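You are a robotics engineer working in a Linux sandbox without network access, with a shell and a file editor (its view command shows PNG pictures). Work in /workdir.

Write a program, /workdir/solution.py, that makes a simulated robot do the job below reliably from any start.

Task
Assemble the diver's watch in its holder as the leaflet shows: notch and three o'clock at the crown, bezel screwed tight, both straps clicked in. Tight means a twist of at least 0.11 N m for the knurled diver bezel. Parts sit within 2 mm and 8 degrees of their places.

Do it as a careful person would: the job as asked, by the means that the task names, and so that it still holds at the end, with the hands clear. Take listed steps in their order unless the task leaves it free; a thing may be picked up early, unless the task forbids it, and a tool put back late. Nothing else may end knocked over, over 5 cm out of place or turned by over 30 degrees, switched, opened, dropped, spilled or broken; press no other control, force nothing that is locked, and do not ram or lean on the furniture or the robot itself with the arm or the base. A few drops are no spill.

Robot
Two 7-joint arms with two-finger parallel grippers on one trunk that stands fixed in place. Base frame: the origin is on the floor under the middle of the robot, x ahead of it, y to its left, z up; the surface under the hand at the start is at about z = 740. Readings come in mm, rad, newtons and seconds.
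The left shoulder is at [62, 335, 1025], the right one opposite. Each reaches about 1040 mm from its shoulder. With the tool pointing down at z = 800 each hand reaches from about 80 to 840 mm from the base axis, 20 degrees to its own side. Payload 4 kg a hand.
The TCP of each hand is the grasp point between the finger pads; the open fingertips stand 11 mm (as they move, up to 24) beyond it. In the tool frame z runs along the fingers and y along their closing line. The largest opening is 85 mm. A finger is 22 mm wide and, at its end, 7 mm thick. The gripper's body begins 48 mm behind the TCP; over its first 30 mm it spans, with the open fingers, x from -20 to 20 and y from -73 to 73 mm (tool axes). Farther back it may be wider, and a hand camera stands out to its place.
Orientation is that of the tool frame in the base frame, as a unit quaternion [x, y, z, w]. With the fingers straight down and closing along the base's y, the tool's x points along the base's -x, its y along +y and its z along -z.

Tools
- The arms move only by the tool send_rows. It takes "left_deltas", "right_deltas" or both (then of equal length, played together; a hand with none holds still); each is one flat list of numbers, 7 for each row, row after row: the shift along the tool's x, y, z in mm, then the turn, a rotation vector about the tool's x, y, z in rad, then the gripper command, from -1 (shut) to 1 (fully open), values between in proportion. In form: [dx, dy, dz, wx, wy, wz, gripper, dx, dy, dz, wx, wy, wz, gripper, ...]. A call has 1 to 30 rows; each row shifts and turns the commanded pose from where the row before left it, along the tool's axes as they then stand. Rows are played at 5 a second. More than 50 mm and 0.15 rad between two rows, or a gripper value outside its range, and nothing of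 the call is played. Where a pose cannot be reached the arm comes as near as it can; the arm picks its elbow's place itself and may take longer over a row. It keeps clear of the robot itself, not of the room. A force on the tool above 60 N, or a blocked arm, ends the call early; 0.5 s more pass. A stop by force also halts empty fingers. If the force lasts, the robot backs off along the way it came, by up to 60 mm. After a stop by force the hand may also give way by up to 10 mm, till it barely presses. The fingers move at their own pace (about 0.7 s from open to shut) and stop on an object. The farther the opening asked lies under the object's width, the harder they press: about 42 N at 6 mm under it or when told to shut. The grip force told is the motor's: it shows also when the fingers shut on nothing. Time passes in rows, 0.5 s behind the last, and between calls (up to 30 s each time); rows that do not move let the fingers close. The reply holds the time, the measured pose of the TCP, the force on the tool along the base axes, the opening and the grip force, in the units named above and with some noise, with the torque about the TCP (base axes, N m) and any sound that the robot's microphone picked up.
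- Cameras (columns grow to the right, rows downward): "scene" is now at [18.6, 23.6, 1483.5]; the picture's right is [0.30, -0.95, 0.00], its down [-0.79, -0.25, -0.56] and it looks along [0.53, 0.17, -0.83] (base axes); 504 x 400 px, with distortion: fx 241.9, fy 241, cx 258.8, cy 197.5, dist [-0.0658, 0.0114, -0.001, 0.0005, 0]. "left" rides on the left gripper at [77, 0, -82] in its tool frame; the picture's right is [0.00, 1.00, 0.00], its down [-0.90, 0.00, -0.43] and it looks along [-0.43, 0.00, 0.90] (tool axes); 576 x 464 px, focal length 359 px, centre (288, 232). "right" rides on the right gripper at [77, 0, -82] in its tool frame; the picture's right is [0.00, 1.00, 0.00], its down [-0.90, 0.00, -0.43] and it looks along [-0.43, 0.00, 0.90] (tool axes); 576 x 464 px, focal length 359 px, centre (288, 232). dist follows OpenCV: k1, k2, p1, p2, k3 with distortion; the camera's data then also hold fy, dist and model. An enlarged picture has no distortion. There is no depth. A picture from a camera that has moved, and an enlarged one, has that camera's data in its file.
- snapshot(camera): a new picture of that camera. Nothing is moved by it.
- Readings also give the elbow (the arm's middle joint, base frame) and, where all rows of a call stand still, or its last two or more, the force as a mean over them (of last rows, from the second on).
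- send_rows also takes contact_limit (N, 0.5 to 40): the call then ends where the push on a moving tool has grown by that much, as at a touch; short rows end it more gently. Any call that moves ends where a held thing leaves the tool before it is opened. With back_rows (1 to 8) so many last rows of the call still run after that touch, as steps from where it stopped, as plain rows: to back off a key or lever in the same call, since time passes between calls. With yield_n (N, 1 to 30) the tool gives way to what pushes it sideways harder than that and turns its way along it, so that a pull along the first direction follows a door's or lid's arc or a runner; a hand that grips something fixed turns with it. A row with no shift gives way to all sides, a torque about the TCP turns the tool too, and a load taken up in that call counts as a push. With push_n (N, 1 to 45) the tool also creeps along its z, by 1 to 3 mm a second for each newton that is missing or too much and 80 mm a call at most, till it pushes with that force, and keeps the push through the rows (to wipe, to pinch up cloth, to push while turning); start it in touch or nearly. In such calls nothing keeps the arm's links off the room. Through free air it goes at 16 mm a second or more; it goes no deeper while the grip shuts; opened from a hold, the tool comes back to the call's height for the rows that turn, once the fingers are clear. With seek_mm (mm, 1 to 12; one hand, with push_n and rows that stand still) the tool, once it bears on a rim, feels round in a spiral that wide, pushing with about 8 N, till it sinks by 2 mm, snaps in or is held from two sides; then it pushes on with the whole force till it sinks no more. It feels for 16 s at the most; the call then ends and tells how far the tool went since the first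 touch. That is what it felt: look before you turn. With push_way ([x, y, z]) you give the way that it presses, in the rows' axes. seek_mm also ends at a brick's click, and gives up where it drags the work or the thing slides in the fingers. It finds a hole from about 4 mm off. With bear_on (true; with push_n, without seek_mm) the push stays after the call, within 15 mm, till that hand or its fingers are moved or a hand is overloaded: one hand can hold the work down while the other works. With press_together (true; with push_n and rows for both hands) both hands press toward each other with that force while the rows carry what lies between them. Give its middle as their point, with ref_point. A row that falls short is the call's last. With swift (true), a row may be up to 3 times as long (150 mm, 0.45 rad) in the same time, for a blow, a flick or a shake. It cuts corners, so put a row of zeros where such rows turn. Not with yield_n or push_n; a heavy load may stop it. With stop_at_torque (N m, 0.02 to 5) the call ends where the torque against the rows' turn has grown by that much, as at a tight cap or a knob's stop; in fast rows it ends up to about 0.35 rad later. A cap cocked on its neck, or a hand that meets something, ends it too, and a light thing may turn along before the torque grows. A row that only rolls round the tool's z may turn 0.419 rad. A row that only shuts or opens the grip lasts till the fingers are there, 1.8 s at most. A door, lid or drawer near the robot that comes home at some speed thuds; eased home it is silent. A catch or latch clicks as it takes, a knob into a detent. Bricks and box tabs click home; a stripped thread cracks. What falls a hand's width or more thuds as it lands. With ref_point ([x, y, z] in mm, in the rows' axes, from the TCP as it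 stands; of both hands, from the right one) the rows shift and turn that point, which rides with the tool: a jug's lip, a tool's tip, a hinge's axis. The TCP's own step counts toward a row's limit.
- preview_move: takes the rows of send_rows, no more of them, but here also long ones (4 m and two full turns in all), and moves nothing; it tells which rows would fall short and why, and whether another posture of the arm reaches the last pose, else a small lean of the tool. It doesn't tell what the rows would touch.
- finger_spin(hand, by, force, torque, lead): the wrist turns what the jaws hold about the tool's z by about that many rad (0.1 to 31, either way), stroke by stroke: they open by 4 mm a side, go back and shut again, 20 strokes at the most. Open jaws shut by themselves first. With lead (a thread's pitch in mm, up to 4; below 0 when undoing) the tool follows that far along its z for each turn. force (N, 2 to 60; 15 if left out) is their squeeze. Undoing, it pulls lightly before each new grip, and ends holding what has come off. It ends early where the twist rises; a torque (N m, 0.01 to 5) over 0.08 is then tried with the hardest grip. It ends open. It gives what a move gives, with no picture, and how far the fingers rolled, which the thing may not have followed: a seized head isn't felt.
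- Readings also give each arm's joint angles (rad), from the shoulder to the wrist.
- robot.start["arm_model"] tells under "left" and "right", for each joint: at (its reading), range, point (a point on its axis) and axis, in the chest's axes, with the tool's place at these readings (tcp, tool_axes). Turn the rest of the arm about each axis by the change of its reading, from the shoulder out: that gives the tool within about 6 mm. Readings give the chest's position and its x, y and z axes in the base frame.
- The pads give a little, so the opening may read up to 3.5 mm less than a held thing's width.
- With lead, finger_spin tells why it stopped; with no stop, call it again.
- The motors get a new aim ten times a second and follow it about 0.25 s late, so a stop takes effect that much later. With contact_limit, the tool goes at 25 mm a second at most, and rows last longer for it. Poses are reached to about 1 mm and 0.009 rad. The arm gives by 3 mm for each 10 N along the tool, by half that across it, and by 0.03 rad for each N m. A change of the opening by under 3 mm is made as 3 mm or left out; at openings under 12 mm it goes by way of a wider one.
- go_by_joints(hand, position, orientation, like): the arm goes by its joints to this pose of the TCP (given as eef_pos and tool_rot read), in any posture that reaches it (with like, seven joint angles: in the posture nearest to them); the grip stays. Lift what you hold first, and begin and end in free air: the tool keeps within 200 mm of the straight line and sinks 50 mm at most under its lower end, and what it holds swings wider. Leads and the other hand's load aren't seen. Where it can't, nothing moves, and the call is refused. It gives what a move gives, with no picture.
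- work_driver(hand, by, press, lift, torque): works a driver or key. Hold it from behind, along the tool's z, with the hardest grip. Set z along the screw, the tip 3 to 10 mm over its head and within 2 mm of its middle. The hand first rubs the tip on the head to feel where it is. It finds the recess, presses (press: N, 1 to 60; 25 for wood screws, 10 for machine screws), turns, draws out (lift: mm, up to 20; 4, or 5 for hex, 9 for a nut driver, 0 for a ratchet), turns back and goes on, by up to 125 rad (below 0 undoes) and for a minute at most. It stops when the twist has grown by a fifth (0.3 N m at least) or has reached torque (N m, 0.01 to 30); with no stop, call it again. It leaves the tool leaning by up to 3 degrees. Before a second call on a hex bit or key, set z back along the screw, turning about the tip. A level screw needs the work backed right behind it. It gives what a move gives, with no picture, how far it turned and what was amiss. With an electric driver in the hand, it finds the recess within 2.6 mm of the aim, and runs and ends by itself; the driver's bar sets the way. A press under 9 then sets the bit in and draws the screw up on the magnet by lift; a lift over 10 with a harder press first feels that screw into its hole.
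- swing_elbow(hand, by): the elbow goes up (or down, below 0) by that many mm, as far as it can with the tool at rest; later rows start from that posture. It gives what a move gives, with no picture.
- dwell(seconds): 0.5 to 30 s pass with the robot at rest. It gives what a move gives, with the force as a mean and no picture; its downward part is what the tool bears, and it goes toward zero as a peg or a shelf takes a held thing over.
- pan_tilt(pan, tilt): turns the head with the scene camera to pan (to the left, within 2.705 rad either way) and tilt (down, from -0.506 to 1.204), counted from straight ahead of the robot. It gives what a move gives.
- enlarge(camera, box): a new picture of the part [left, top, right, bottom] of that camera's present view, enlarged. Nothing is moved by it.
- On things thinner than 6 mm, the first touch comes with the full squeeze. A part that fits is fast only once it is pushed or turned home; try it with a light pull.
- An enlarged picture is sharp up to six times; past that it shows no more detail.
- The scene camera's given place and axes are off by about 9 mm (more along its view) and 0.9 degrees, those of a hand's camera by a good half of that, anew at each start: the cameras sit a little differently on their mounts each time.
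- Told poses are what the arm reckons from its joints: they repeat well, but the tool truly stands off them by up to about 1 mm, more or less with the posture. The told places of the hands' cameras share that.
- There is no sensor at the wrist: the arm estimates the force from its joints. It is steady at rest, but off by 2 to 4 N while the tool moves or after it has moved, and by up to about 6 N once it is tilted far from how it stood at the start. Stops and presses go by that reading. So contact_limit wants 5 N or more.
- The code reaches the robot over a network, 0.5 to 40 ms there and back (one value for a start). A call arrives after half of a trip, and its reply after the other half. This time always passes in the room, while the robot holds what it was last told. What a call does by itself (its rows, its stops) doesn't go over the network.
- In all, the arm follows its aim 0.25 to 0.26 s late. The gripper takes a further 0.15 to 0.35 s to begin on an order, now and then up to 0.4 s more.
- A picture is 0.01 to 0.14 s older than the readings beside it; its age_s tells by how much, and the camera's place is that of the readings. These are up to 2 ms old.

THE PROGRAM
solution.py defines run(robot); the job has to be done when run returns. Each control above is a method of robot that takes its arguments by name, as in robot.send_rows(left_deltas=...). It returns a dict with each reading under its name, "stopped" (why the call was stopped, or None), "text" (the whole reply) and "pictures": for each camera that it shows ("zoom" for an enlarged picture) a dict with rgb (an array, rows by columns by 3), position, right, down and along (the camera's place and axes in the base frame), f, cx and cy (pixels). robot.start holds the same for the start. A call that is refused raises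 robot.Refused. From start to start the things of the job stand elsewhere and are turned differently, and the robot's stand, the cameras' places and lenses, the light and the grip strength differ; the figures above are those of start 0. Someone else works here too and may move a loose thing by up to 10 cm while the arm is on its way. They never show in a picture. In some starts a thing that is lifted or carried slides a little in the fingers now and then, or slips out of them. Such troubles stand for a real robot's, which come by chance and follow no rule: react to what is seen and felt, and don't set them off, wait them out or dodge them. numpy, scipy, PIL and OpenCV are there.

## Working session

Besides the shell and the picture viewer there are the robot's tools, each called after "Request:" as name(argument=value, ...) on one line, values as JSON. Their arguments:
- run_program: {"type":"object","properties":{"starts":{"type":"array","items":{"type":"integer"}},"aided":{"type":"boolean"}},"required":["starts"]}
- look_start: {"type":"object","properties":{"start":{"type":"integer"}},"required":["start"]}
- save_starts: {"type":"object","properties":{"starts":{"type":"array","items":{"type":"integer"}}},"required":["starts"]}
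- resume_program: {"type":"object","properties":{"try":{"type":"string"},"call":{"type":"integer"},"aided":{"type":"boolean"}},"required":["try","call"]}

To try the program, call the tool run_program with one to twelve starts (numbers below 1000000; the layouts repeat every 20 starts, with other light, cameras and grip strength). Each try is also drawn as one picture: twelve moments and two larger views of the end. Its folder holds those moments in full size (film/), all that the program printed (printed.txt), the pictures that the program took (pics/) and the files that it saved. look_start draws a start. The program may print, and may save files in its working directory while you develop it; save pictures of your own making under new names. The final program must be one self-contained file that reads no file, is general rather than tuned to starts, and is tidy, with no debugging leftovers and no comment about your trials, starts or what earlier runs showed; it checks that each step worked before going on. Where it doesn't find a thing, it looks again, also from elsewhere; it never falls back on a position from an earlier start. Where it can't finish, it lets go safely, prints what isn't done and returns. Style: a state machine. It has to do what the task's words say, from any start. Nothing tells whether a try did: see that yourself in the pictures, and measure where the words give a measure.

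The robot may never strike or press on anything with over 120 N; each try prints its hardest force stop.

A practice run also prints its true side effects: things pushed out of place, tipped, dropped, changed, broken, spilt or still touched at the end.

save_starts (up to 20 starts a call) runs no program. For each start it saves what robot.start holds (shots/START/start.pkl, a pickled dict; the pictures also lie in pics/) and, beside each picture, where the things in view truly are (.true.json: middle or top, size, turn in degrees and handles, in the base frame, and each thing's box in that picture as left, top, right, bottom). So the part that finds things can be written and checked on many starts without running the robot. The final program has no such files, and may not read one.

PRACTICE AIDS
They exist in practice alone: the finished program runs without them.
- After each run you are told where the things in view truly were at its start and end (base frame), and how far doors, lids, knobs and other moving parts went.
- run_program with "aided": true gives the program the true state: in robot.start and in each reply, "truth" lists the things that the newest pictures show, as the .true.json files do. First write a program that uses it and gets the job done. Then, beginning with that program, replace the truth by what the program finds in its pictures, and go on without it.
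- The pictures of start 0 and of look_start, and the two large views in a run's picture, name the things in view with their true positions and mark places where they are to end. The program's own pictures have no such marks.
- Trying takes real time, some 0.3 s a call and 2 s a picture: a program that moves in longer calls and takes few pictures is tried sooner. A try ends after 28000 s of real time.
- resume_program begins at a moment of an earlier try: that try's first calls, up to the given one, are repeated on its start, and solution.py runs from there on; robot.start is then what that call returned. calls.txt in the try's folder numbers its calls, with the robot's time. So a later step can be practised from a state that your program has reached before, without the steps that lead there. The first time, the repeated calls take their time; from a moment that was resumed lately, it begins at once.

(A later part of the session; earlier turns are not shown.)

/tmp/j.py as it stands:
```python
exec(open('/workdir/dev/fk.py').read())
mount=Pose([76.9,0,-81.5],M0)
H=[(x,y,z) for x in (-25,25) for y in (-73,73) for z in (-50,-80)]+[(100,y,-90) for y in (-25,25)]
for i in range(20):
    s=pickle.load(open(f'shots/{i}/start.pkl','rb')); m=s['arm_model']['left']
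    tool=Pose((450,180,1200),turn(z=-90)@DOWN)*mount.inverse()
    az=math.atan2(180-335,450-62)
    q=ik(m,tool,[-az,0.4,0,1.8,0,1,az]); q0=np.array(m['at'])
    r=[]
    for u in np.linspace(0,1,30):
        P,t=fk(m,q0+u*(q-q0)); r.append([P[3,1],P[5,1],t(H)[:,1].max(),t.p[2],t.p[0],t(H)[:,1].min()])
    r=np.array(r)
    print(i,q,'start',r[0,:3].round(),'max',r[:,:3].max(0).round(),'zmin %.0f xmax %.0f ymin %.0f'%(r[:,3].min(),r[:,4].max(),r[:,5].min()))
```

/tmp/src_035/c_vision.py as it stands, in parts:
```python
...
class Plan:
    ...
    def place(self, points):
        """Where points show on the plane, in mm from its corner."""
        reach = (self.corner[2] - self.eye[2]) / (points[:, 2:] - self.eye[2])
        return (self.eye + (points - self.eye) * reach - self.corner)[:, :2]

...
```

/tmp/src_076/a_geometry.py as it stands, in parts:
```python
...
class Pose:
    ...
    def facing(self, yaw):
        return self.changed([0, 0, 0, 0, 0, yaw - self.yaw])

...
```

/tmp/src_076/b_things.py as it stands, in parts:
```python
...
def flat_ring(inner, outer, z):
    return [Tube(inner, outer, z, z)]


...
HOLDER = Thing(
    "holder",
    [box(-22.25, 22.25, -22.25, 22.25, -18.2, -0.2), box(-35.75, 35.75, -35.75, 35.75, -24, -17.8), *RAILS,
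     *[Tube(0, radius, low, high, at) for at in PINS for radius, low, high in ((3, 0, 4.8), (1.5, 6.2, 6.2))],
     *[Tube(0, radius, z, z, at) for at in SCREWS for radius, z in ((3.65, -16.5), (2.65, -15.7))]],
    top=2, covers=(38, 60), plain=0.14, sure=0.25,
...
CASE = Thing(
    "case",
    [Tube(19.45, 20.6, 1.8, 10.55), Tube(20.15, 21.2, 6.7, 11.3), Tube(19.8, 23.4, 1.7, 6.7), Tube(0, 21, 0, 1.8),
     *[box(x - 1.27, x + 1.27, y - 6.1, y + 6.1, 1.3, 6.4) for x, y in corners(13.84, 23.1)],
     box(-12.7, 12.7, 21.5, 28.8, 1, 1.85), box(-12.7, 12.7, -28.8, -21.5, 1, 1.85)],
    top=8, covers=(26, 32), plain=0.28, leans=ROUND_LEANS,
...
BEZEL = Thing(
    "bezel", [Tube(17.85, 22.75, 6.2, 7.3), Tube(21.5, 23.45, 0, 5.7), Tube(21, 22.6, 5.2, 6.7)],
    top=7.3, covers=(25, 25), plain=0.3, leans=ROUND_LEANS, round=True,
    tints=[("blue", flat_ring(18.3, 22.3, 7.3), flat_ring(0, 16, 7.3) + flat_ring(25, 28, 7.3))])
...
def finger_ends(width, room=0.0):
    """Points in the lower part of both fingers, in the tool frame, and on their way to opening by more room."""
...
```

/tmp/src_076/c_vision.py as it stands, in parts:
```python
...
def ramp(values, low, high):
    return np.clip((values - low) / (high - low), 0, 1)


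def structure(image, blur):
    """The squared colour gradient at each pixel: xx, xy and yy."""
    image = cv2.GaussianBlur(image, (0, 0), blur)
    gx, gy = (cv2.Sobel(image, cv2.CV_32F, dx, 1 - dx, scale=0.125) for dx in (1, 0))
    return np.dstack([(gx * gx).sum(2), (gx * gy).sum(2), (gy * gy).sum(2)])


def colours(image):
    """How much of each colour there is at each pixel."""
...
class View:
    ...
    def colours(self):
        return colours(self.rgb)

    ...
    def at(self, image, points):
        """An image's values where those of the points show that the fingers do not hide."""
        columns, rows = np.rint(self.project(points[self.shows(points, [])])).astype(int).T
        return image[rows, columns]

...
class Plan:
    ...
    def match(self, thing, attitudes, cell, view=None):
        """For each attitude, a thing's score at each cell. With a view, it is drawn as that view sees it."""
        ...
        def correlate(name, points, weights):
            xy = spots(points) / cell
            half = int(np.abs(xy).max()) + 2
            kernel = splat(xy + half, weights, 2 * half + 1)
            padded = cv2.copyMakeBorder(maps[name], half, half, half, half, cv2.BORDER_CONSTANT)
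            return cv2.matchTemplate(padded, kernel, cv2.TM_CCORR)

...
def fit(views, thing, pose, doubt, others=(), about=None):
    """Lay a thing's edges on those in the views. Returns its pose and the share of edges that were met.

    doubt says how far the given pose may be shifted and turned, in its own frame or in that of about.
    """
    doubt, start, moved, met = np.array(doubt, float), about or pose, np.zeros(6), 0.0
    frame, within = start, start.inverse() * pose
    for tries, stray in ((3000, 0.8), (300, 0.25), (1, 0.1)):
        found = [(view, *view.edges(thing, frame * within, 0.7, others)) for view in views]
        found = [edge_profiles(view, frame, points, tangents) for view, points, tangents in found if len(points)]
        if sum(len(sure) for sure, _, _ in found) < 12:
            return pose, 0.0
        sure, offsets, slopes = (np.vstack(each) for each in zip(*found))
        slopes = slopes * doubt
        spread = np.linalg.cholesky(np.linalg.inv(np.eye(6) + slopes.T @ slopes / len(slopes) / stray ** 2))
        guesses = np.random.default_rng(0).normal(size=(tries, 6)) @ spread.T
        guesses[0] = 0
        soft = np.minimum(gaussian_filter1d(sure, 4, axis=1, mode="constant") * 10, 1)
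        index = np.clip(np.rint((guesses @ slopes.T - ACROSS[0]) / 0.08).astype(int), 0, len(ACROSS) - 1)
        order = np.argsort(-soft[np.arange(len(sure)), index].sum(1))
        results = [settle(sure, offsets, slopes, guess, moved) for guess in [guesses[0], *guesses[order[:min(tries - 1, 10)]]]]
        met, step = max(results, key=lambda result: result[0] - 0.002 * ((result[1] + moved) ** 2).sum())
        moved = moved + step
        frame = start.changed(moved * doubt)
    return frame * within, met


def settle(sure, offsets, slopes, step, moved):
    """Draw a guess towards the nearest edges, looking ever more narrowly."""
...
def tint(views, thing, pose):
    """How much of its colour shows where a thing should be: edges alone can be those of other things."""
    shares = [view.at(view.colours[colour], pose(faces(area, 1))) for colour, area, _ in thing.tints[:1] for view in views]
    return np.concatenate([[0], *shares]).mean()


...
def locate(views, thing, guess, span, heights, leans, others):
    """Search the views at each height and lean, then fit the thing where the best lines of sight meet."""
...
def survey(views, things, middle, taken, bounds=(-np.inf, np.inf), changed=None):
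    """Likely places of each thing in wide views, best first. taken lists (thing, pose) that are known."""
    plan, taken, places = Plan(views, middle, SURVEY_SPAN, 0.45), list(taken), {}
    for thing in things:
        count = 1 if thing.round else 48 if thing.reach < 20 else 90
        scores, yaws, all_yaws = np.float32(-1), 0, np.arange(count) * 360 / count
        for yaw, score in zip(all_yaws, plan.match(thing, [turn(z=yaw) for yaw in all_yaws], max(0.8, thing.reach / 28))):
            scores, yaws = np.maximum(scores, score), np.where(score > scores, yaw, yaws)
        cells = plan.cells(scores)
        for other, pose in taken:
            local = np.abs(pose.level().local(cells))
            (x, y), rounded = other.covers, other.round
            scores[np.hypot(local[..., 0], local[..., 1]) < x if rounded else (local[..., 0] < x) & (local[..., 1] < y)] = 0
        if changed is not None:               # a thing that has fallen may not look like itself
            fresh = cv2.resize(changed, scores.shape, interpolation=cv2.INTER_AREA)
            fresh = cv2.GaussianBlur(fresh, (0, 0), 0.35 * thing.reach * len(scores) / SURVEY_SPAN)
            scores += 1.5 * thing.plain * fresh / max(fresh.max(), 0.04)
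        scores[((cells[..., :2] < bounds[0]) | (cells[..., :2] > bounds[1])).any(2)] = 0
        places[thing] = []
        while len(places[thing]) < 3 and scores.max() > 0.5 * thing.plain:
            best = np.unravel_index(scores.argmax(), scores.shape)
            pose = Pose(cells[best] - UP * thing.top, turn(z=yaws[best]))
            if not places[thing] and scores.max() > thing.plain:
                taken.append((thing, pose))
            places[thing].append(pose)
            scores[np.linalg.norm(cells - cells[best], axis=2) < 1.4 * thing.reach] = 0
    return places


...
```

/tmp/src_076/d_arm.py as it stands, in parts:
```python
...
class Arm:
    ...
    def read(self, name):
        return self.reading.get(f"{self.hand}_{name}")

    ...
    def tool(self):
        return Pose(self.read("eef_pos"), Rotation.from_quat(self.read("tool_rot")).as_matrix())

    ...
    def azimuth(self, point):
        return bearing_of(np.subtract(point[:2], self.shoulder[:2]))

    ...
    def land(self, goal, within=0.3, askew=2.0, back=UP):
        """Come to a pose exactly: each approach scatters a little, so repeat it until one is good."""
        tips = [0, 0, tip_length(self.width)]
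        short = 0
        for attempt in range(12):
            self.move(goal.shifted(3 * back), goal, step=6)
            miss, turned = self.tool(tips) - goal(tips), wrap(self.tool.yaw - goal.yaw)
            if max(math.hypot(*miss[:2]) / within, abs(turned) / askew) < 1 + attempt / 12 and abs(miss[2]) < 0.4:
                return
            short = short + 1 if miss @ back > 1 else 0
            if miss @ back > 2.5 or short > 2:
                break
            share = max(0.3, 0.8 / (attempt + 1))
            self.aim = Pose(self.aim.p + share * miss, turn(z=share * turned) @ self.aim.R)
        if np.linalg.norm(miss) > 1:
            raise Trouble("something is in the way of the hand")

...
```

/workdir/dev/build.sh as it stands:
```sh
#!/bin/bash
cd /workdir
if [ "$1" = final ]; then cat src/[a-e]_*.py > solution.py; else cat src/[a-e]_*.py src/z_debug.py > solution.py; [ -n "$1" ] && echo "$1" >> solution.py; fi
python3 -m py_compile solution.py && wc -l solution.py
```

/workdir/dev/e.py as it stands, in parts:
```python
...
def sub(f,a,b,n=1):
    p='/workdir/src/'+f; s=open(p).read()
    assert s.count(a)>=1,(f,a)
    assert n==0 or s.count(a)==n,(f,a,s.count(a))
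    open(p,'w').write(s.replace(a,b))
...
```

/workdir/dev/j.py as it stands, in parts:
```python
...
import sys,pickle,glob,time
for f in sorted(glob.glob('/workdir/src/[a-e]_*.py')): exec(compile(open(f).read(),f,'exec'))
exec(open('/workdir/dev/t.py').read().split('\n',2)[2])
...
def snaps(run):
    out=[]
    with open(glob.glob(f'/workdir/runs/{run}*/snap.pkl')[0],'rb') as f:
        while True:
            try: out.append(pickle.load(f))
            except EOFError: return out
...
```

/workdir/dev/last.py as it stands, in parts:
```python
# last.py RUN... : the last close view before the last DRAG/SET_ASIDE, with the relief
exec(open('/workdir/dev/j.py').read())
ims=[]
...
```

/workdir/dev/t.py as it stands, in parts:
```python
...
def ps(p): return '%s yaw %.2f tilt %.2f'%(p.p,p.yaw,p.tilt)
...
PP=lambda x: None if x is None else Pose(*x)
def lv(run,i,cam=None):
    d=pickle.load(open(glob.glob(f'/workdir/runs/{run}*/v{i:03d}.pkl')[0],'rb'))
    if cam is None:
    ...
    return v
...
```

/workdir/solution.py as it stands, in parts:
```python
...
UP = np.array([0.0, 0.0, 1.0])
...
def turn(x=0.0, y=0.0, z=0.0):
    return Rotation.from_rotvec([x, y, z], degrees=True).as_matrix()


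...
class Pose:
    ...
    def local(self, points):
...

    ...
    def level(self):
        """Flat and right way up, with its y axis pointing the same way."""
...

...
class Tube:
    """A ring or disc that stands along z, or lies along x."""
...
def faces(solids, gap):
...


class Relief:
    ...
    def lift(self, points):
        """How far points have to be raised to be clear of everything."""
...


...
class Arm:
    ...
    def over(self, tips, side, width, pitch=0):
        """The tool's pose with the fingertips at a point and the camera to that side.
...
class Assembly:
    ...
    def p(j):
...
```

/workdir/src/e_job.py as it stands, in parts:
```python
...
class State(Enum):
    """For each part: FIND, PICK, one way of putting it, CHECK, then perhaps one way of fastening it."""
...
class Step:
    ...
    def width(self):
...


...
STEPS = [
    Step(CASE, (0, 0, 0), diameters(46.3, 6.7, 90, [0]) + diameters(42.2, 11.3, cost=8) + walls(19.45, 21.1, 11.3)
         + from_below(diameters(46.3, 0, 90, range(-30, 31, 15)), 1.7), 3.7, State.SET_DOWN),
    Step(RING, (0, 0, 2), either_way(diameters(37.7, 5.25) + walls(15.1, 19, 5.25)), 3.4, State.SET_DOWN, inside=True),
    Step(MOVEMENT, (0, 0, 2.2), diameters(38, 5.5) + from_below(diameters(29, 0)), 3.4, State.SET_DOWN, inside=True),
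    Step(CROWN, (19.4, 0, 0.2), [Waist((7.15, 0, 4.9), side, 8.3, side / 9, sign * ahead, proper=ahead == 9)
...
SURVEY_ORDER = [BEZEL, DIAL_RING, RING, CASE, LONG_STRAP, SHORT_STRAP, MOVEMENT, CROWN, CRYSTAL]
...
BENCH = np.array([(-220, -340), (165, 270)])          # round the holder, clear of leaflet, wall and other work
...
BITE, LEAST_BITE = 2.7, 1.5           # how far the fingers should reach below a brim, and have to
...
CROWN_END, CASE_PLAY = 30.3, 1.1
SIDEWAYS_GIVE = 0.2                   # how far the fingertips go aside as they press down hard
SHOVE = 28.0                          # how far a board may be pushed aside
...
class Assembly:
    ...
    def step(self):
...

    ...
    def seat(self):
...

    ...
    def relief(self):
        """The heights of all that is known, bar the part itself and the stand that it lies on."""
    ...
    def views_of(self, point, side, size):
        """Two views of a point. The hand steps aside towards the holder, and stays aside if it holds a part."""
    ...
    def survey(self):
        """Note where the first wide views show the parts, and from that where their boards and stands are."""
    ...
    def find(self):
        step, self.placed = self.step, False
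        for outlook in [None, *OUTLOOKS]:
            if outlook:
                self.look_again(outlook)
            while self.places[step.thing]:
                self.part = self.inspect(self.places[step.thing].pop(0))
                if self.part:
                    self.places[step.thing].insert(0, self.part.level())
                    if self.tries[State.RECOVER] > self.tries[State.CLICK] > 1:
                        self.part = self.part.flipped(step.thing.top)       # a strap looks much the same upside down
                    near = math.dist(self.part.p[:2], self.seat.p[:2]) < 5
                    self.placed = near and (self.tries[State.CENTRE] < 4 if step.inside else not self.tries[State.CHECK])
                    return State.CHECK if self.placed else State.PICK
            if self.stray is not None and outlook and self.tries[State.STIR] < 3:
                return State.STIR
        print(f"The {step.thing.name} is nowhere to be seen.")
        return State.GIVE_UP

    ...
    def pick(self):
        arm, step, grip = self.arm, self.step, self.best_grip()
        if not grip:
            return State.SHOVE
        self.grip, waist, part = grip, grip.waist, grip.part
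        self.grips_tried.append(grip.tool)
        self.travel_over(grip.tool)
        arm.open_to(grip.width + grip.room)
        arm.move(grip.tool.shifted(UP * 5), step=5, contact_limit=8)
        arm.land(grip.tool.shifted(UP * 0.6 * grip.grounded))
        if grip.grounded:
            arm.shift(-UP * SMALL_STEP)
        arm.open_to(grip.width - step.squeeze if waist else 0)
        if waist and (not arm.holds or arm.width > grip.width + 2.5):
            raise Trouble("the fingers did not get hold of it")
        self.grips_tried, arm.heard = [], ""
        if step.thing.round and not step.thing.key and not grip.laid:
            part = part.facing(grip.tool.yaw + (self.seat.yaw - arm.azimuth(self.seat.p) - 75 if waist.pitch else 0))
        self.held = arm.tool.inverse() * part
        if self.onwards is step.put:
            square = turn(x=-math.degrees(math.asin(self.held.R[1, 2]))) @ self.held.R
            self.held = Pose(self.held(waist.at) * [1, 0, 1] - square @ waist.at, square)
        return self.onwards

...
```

```bash
cd /workdir; cat > /tmp/ed.py <<'E'
exec(open('/workdir/dev/e.py').read())
sub('e_job.py','SIDEWAYS_GIVE = 0.2 ','SIDEWAYS_GIVE = 0.3 ')
sub('d_arm.py','''            if miss @ back > 2.5 or short > 2:
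''','''            if short > 2 or miss @ back > 2.5 and self.force @ back > 3:
''')
sub('e_job.py','''        if step.thing.round and not step.thing.key and not grip.laid:
            part = part.facing(grip.tool.yaw + (self.seat.yaw - arm.azimuth(self.seat.p) - 75 if waist.pitch else 0))
''','''        if not grip.laid and (step.thing is BEZEL or waist.pitch):      # any turn will do, so take one that suits the hand
            part = part.facing(grip.tool.yaw + (self.seat.yaw - arm.azimuth(self.seat.p) - 75 if waist.pitch else 0))
''')
E
python3 /tmp/ed.py; grep -n "pinches" src/e_job.py; awk 'length>125{print FILENAME": "FNR": "length}' src/[a-e]_*.py; for s in 243 244 252; do echo == $s; grep -E "^(PICK|SHOVE|DRAG|SET_ASIDE|STIR|TURN_OVER|CENTRE)|TROUBLE|grip of" runs/084_start$s/log.txt | cut -c1-130 | awk '/TROUBLE/{n=7} n>0{print; n--}'; done
```

```text
80:def pinches(width, z):
117:    Step(DIAL_RING, (0, 0, 7.8), diameters(37.7, 2) + pinches(37.7, 2) + walls(17.1, 18.95, 2),
119:    Step(CRYSTAL, (0, 0, 9.9), diameters(38.3, 2.65) + pinches(38.3, 2.65), 3.5, State.SET_DOWN, inside=True),
src/c_vision.py: 127: 126
src/c_vision.py: 221: 127
src/c_vision.py: 290: 126
src/e_job.py: 477: 127
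src/e_job.py: 545: 127
== 243
  TROUBLE Trouble('stopped in row 5 (left hand): the held thing left the tool; the commanded pose is now the measured one')
  TROUBLE Trouble('it is not at its seat')
PICK bezel  call 367 t 476 cpu 136 w 84.9/0.1 
    grip of part [592.04 -43.45 760.21] yaw -101.5 tilt 0.0 side -101 tips [0.  0.  1.5] w 46.5 pitch 0  grounded False
PICK short strap  call 528 t 736 cpu 143 w 85.2/0.0 
    grip of part [472.75  54.38 760.21] yaw -101.5 tilt 0.0 side -11 tips [-24.99   5.07  -2.  ] w 23.4 pitch 0  grounded False
PICK long strap  call 607 t 830 cpu 149 w 85.2/0.0 
    grip of part [456.17 -15.99 760.21] yaw -101.5 tilt 0.0 side -11 tips [37.48 -7.62 -2.  ] w 23.4 pitch 0  grounded False
  TROUBLE Trouble('stopped in row 1 (left hand): the held thing left the tool; the commanded pose is now the measured one')
  TROUBLE Trouble('it is not at its seat')
PICK long strap  call 653 t 919 cpu 304 w 85.2/0.1 
    grip of part [458.5  -16.01 760.21] yaw -101.8 tilt 0.0 side -12 tips [37.44 -7.81 -2.  ] w 23.4 pitch 0  grounded False
CENTRE long strap  call 709 t 1013 cpu 311 w 85.2/0.1 
== 244
  TROUBLE Trouble('stopped in row 7 (left hand): the held thing left the tool; the commanded pose is now the measured one')
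  TROUBLE Trouble('it is not at its seat')
PICK long strap  call 606 t 808 cpu 202 w 85.3/0.1 
    grip of part [507.46  59.85 748.41] yaw -78.1 tilt 0.0 side 12 tips [37.42  7.91  0.  ] w 23.4 pitch 0  grounded True
== 252
  TROUBLE Trouble('stopped in row 5 (left hand): the held thing left the tool; the commanded pose is now the measured one')
  TROUBLE Trouble('the case is not seated in the holder')
PICK case  call 102 t 204 cpu 122 w 85.3/0.0 
    grip of part [547.91 285.29 759.41] yaw -83.1 tilt 0.0 side 7 tips [0. 0. 3.] w 46.3 pitch 0  grounded False
PICK casing ring  call 137 t 247 cpu 124 w 85.3/0.1 
    grip of part [504.25 355.07 759.41] yaw -84.7 tilt 0.0 side -85 tips [0.   0.   1.85] w 37.7 pitch 0  grounded False
  TROUBLE Trouble('stopped in row 5 (left hand): the held thing left the tool; the commanded pose is now the measured one')
  TROUBLE Trouble('it is not at its seat')
PICK casing ring  call 198 t 345 cpu 176 w 85.3/0.0 
    grip of part [505.13 355.22 759.41] yaw -87.0 tilt 0.0 side -87 tips [0.   0.   1.85] w 37.7 pitch 0  grounded False
PICK movement  call 229 t 406 cpu 179 w 84.7/0.1 
    grip of part [456.3  276.5  759.41] yaw -84.7 tilt 0.0 side -85 tips [0.  0.  2.1] w 38.0 pitch 0  grounded False
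PICK crown  call 256 t 437 cpu 181 w 84.7/0.0 
    grip of part [548.42  -8.29 759.41] yaw -114.0 tilt 0.0 side -114 tips [ -6.58 -14.75   1.6 ] w 8.3 pitch 0  grounded False
  TROUBLE Trouble('stopped in row 8 (left hand): the held thing left the tool; the commanded pose is now the measured one')
  TROUBLE Trouble('it is not at its seat')
PICK crown  call 308 t 520 cpu 202 w 85.3/0.1 
    grip of none, part [407.14 105.23 740.41] yaw -66.2 tilt 0.0
SHOVE crown  call 308 t 520 cpu 202 w 85.3/0.1 
PICK crown  call 319 t 541 cpu 208 w 85.3/0.2 
    grip of part [406.96 105.44 740.41] yaw -66.0 tilt 0.0 side -66 tips [  6.58 -14.75   1.6 ] w 8.3 pitch 0  grounded False
PICK dial ring  call 380 t 617 cpu 211 w 85.3/0.1 
```

```bash
cd /workdir; awk 'length>120{print FILENAME":"FNR": "$0}' src/[a-e]_*.py | cut -c5-
```

```text
b_things.py:103: CLOSED_CASE = replace(CASE, solids=CASE.solids + [Tube(t.inner, t.outer, t.low + 6.9, t.high + 6.9) for t in BEZEL.solids])
b_things.py:131:     MOVEMENT: underside(MOVEMENT, [("blue", flat_ring(16.5, 18.5, 0.8), flat_ring(0, 12, 5.5) + flat_ring(22, 24, 0.8))]),
c_vision.py:127:         maps = {name: cv2.GaussianBlur(cv2.resize(self.maps[name], (cells, cells), interpolation=cv2.INTER_AREA), (0, 0), 0.6)
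c_vision.py:157:                 weights = np.concatenate([np.full(len(area), sign / (len(area) + 1)) for area, sign in zip(areas, (1, -1))])
c_vision.py:221:         results = [settle(sure, offsets, slopes, guess, moved) for guess in [guesses[0], *guesses[order[:min(tries - 1, 10)]]]]
c_vision.py:276:     shares = [view.at(view.colours[colour], pose(faces(area, 1))) for colour, area, _ in thing.tints[:1] for view in views]
c_vision.py:290:     body = replace(thing, solids=[s for s in thing.solids if isinstance(s, Tube)], key=[], round=True) if thing.key else thing
c_vision.py:361:         for yaw, score in zip(all_yaws, plan.match(thing, [turn(z=yaw) for yaw in all_yaws], max(0.8, thing.reach / 28))):
c_vision.py:367:             scores[np.hypot(local[..., 0], local[..., 1]) < x if rounded else (local[..., 0] < x) & (local[..., 1] < y)] = 0
e_job.py:280:             gone = [(step.thing, pose) for step in STEPS if step not in self.steps[1:] for pose in self.homes[step.thing]]
e_job.py:416:                 self.places[thing] = [stand] + [place for place in self.places[thing] if math.dist(place.p, stand.p) > 20]
e_job.py:434:                     self.placed = near and (self.tries[State.CENTRE] < 4 if step.inside else not self.tries[State.CHECK])
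e_job.py:477:             awkward = abs(swing - 75) / 3 if waist.pitch else max(0, abs(swing) - 120) / 2 + 110 * (step.depth - higher < BITE)
e_job.py:483:         """The same for a thin part that leans: the closing fingers stand it on its low edge and hold it by its faces."""
e_job.py:525:         if not grip.laid and (step.thing is BEZEL or waist.pitch):      # any turn will do, so take one that suits the hand
e_job.py:545:             if math.dist(tips, self.part.p) > thing.reach + 16 and not relief.lift(arm.over(tips, side, 0)(finger_ends(0, 4))):
e_job.py:559:         """The free ways to push the part, from behind or by its hole: cost, the tips' start and way, the part's goal."""
e_job.py:604:         """The shift that takes a part, held by a tool, to the nearest place where it lies flat and can be taken again."""
e_job.py:644:         """Where the other hand can take the held part from the far side: a tool pose in the part's frame, and the width."""
e_job.py:739:         views = self.views_of((self.seat.p + self.holder.p) / 2 + UP * 6, self.holder.yaw, 70 + math.hypot(*step.seat[:2]))
```

```bash
cd /workdir; cp -r src /tmp/src_084; cat > /tmp/ed.py <<'E'
exec(open('/workdir/dev/e.py').read())
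B,C,J='b_things.py','c_vision.py','e_job.py'
sub(B,'''CLOSED_CASE = replace(CASE, solids=CASE.solids + [Tube(t.inner, t.outer, t.low + 6.9, t.high + 6.9) for t in BEZEL.solids])''',
'''CLOSED_CASE = replace(CASE, solids=CASE.solids + [Tube(tube.inner, tube.outer, tube.low + 6.9, tube.high + 6.9)
                                                  for tube in BEZEL.solids])''')
sub(B,'''[("blue", flat_ring(16.5, 18.5, 0.8), flat_ring(0, 12, 5.5) + flat_ring(22, 24, 0.8))]),''',
'''[("blue", flat_ring(16.5, 18.5, 0.8),
                                    flat_ring(0, 12, 5.5) + flat_ring(22, 24, 0.8))]),''')
sub(C,'''        maps = {name: cv2.GaussianBlur(cv2.resize(self.maps[name], (cells, cells), interpolation=cv2.INTER_AREA), (0, 0), 0.6)
''','''        maps = {name: cv2.GaussianBlur(shrunk(self.maps[name], cells), (0, 0), 0.6)
''')
sub(C,'''fresh = cv2.resize(changed, scores.shape, interpolation=cv2.INTER_AREA)''','''fresh = shrunk(changed, len(scores))''')
sub(C,'''def structure(image, blur):''','''def shrunk(image, size):
    return cv2.resize(image, (size, size), interpolation=cv2.INTER_AREA)


def structure(image, blur):''')
sub(C,'''                weights = np.concatenate([np.full(len(area), sign / (len(area) + 1)) for area, sign in zip(areas, (1, -1))])
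                score *= ramp(correlate(colour, np.vstack(areas), weights[:, None]), -0.1, 1) if len(areas[0]) else 0.5
''','''                weights = [np.full((len(area), 1), sign / (len(area) + 1)) for area, sign in zip(areas, (1, -1))]
                share = ramp(correlate(colour, np.vstack(areas), np.vstack(weights)), -0.1, 1) if len(areas[0]) else 0.5
                score *= share
''')
sub(C,'''        order = np.argsort(-soft[np.arange(len(sure)), index].sum(1))
        results = [settle(sure, offsets, slopes, guess, moved) for guess in [guesses[0], *guesses[order[:min(tries - 1, 10)]]]]
''','''        best = np.argsort(-soft[np.arange(len(sure)), index].sum(1))[:min(tries - 1, 10)]
        results = [settle(sure, offsets, slopes, guess, moved) for guess in guesses[[0, *best]]]
''')
sub(C,'''    shares = [view.at(view.colours[colour], pose(faces(area, 1))) for colour, area, _ in thing.tints[:1] for view in views]
''','''    shares = [view.at(view.colours[colour], pose(faces(area, 1)))
              for colour, area, _ in thing.tints[:1] for view in views]
''')
sub(C,'''    body = replace(thing, solids=[s for s in thing.solids if isinstance(s, Tube)], key=[], round=True) if thing.key else thing
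''','''    tubes = [solid for solid in thing.solids if isinstance(solid, Tube)]
    body = replace(thing, solids=tubes, key=[], round=True) if thing.key else thing
''')
sub(C,'''        for yaw, score in zip(all_yaws, plan.match(thing, [turn(z=yaw) for yaw in all_yaws], max(0.8, thing.reach / 28))):
''','''        matches = plan.match(thing, [turn(z=yaw) for yaw in all_yaws], max(0.8, thing.reach / 28))
        for yaw, score in zip(all_yaws, matches):
''')
sub(C,'''            local = np.abs(pose.level().local(cells))
            (x, y), rounded = other.covers, other.round
            scores[np.hypot(local[..., 0], local[..., 1]) < x if rounded else (local[..., 0] < x) & (local[..., 1] < y)] = 0
''','''            away = np.abs(pose.level().local(cells)[..., :2])
            scores[np.linalg.norm(away, axis=2) < other.reach if other.round else (away < other.covers).all(2)] = 0
''')
sub(J,'''            gone = [(step.thing, pose) for step in STEPS if step not in self.steps[1:] for pose in self.homes[step.thing]]
''','''            gone = [(step.thing, pose) for step in STEPS if step not in self.steps[1:]
                    for pose in self.homes[step.thing]]
''')
sub(J,'''                self.places[thing] = [stand] + [place for place in self.places[thing] if math.dist(place.p, stand.p) > 20]
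''','''                elsewhere = [place for place in self.places[thing] if math.dist(place.p, stand.p) > 20]
                self.places[thing] = [stand] + elsewhere
''')
sub(J,'''                    near = math.dist(self.part.p[:2], self.seat.p[:2]) < 5
                    self.placed = near and (self.tries[State.CENTRE] < 4 if step.inside else not self.tries[State.CHECK])
''','''                    may_do = self.tries[State.CENTRE] < 4 if step.inside else not self.tries[State.CHECK]
                    self.placed = may_do and math.dist(self.part.p[:2], self.seat.p[:2]) < 5
''')
sub(J,'''            awkward = abs(swing - 75) / 3 if waist.pitch else max(0, abs(swing) - 120) / 2 + 110 * (step.depth - higher < BITE)
''','''            shallow = step.depth - higher < BITE
            awkward = abs(swing - 75) / 3 if waist.pitch else max(0, abs(swing) - 120) / 2 + 110 * shallow
''')
sub(J,'''The same for a thin part that leans: the closing fingers stand it on its low edge and hold it by its faces.''','''The same for a thin part that leans: the closing fingers stand it up and hold it by its faces.''')
sub(J,'''(step.thing is BEZEL or waist.pitch):      # any turn will do, so take one that suits the hand''','''(step.thing is BEZEL or waist.pitch):      # any turn will do that suits the hand''')
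sub(J,'''            if math.dist(tips, self.part.p) > thing.reach + 16 and not relief.lift(arm.over(tips, side, 0)(finger_ends(0, 4))):
''','''            free = not relief.lift(arm.over(tips, side, 0)(finger_ends(0, 4)))
            if free and math.dist(tips, self.part.p) > thing.reach + 16:
''')
sub(J,'''The free ways to push the part, from behind or by its hole: cost, the tips' start and way, the part's goal.''','''The free ways to push the part, from behind or by its hole: cost, the tips' start and way, its goal.''')
sub(J,'''The shift that takes a part, held by a tool, to the nearest place where it lies flat and can be taken again.''','''The shift that takes a held part to the nearest place where it lies flat and can be taken again.''')
sub(J,'''Where the other hand can take the held part from the far side: a tool pose in the part's frame, and the width.''','''How the other hand can take the part from the far side: a tool pose in the part's frame, and the width.''')
sub(J,'''        views = self.views_of((self.seat.p + self.holder.p) / 2 + UP * 6, self.holder.yaw, 70 + math.hypot(*step.seat[:2]))
''','''        between = (self.seat.p + self.holder.p) / 2 + UP * 6
        views = self.views_of(between, self.holder.yaw, 70 + math.hypot(*step.seat[:2]))
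''')
E
python3 /tmp/ed.py; awk 'length>120{print FILENAME":"FNR": "$0}' src/[a-e]_*.py | cut -c5-; dev/build.sh final; python3 - <<'E'
import ast,re,collections
src=open('/workdir/solution.py').read(); t=ast.parse(src)
names=collections.Counter(n.id for n in ast.walk(t) if isinstance(n,ast.Name) and isinstance(n.ctx,ast.Load))
attrs=collections.Counter(n.attr for n in ast.walk(t) if isinstance(n,ast.Attribute) and isinstance(n.ctx,ast.Load))
for n in t.body:
    if isinstance(n,(ast.Import,ast.ImportFrom)):
        for a in n.names:
            if not names[a.asname or a.name]: print('import',a.name)
    if isinstance(n,(ast.FunctionDef,ast.ClassDef)) and not names[n.name]: print('def',n.name)
    if isinstance(n,ast.Assign):
        for x in ast.walk(n.targets[0]):
            if isinstance(x,ast.Name) and not names[x.id]: print('const',x.id)
    if isinstance(n,ast.ClassDef):
        for m in n.body:
            if isinstance(m,ast.FunctionDef) and not attrs[m.name] and not m.name.startswith('__') and not attrs[m.name.upper()]: print('method',n.name,m.name)
for n in ast.walk(t):
    if isinstance(n,ast.Attribute) and isinstance(n.ctx,ast.Store) and not attrs[n.attr]: print('attr',n.attr)
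    if isinstance(n,ast.FunctionDef):
        ld={x.id for x in ast.walk(n) if isinstance(x,ast.Name) and isinstance(x.ctx,ast.Load)}
        for x in ast.walk(n):
            v=x.id if isinstance(x,ast.Name) and isinstance(x.ctx,ast.Store) else x.arg if isinstance(x,ast.arg) else None
            if v and v not in ld and v not in('_','self'): print('local',n.name,v)
E
```

```text
2011 solution.py
local edges eye
attr lying
```

```bash
cd /workdir; cat > /tmp/same.py <<'E'
import sys
src=sys.argv[1]
code=open('/workdir/dev/j.py').read().replace('/workdir/src/',src+'/')
exec(code)
for run in ('084_start249','084_start252'):
    vs=[lv(run,i) for i in range(1,7)]
    d=[s for s in snaps(run) if s['state']=='SURVEY'][0]; h=PP(d['holder'])
    pl=survey(vs,SURVEY_ORDER,[450,180,h.p[2]],[(HOLDER,h)],h.p[:2]+BENCH)
    print([(np.round(p.p[:2],1).tolist(),round(p.yaw)) for t in pl for p in pl[t]])
    v=[lv(run,14),lv(run,15)]
    p,m=locate(v,CASE,pl[CASE][0],20,[h.p[2]-5],[(0,0)],[]); print(ps(p),round(m,4),round(tint(v,CASE,p),4))
E
python3 /tmp/same.py /tmp/src_084 > /tmp/a.txt 2>&1; python3 /tmp/same.py /workdir/src > /tmp/b.txt 2>&1; cmp /tmp/a.txt /tmp/b.txt && echo same; cut -c1-140 /tmp/b.txt; dev/build.sh '_stress(drops=1)'
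```

```text
same
[([543.7, 11.3], 0), ([399.6, 375.9], 0), ([494.8, 320.8], 0), ([490.0, 238.3], 60), ([405.7, -9.7], -80), ([398.0, 60.9], -80), ([410.0, 28
[500.29 236.81 759.22] yaw 60.27 tilt 0.04 0.5343 0.5829
[([516.9, -77.9], 0), ([400.4, 341.6], 0), ([508.4, 352.0], 0), ([551.8, 282.9], 96), ([460.3, 273.8], 96), ([391.0, -18.1], -116), ([423.2,
[548.83 285.18 759.93] yaw -84.07 tilt 0.19 0.5449 0.6569
2178 solution.py
```

```bash
cd /workdir; ls runs | tail -5; tail -5 solution.py; cat dev/build.sh; wc -l src/*.py
```

```text
084_start249
084_start250
084_start251
084_start252
084_start253
    def go(robot):
        d = min(ds, key=lambda d: math.dist(d["aim"][0], robot.start["left_eef_pos"]) + abs(d.get("t", robot.start["time_s"]) - robot.start["time_s"]))
        _restore(robot, d).run(State[d["state"]])
    return go
_stress(drops=1)
#!/bin/bash
cd /workdir
if [ "$1" = final ]; then cat src/[a-e]_*.py > solution.py; else cat src/[a-e]_*.py src/z_debug.py > solution.py; [ -n "$1" ] && echo "$1" >> solution.py; fi
python3 -m py_compile solution.py && wc -l solution.py
   218 src/a_geometry.py
   176 src/b_things.py
   422 src/c_vision.py
   244 src/d_arm.py
   951 src/e_job.py
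   166 src/z_debug.py
  2177 total
```

```bash
cd /workdir; dev/build.sh final; cp -r src /tmp/src_085; grep -n "_stress\|z_debug\|pickle" solution.py | head
```

```text
2011 solution.py
```

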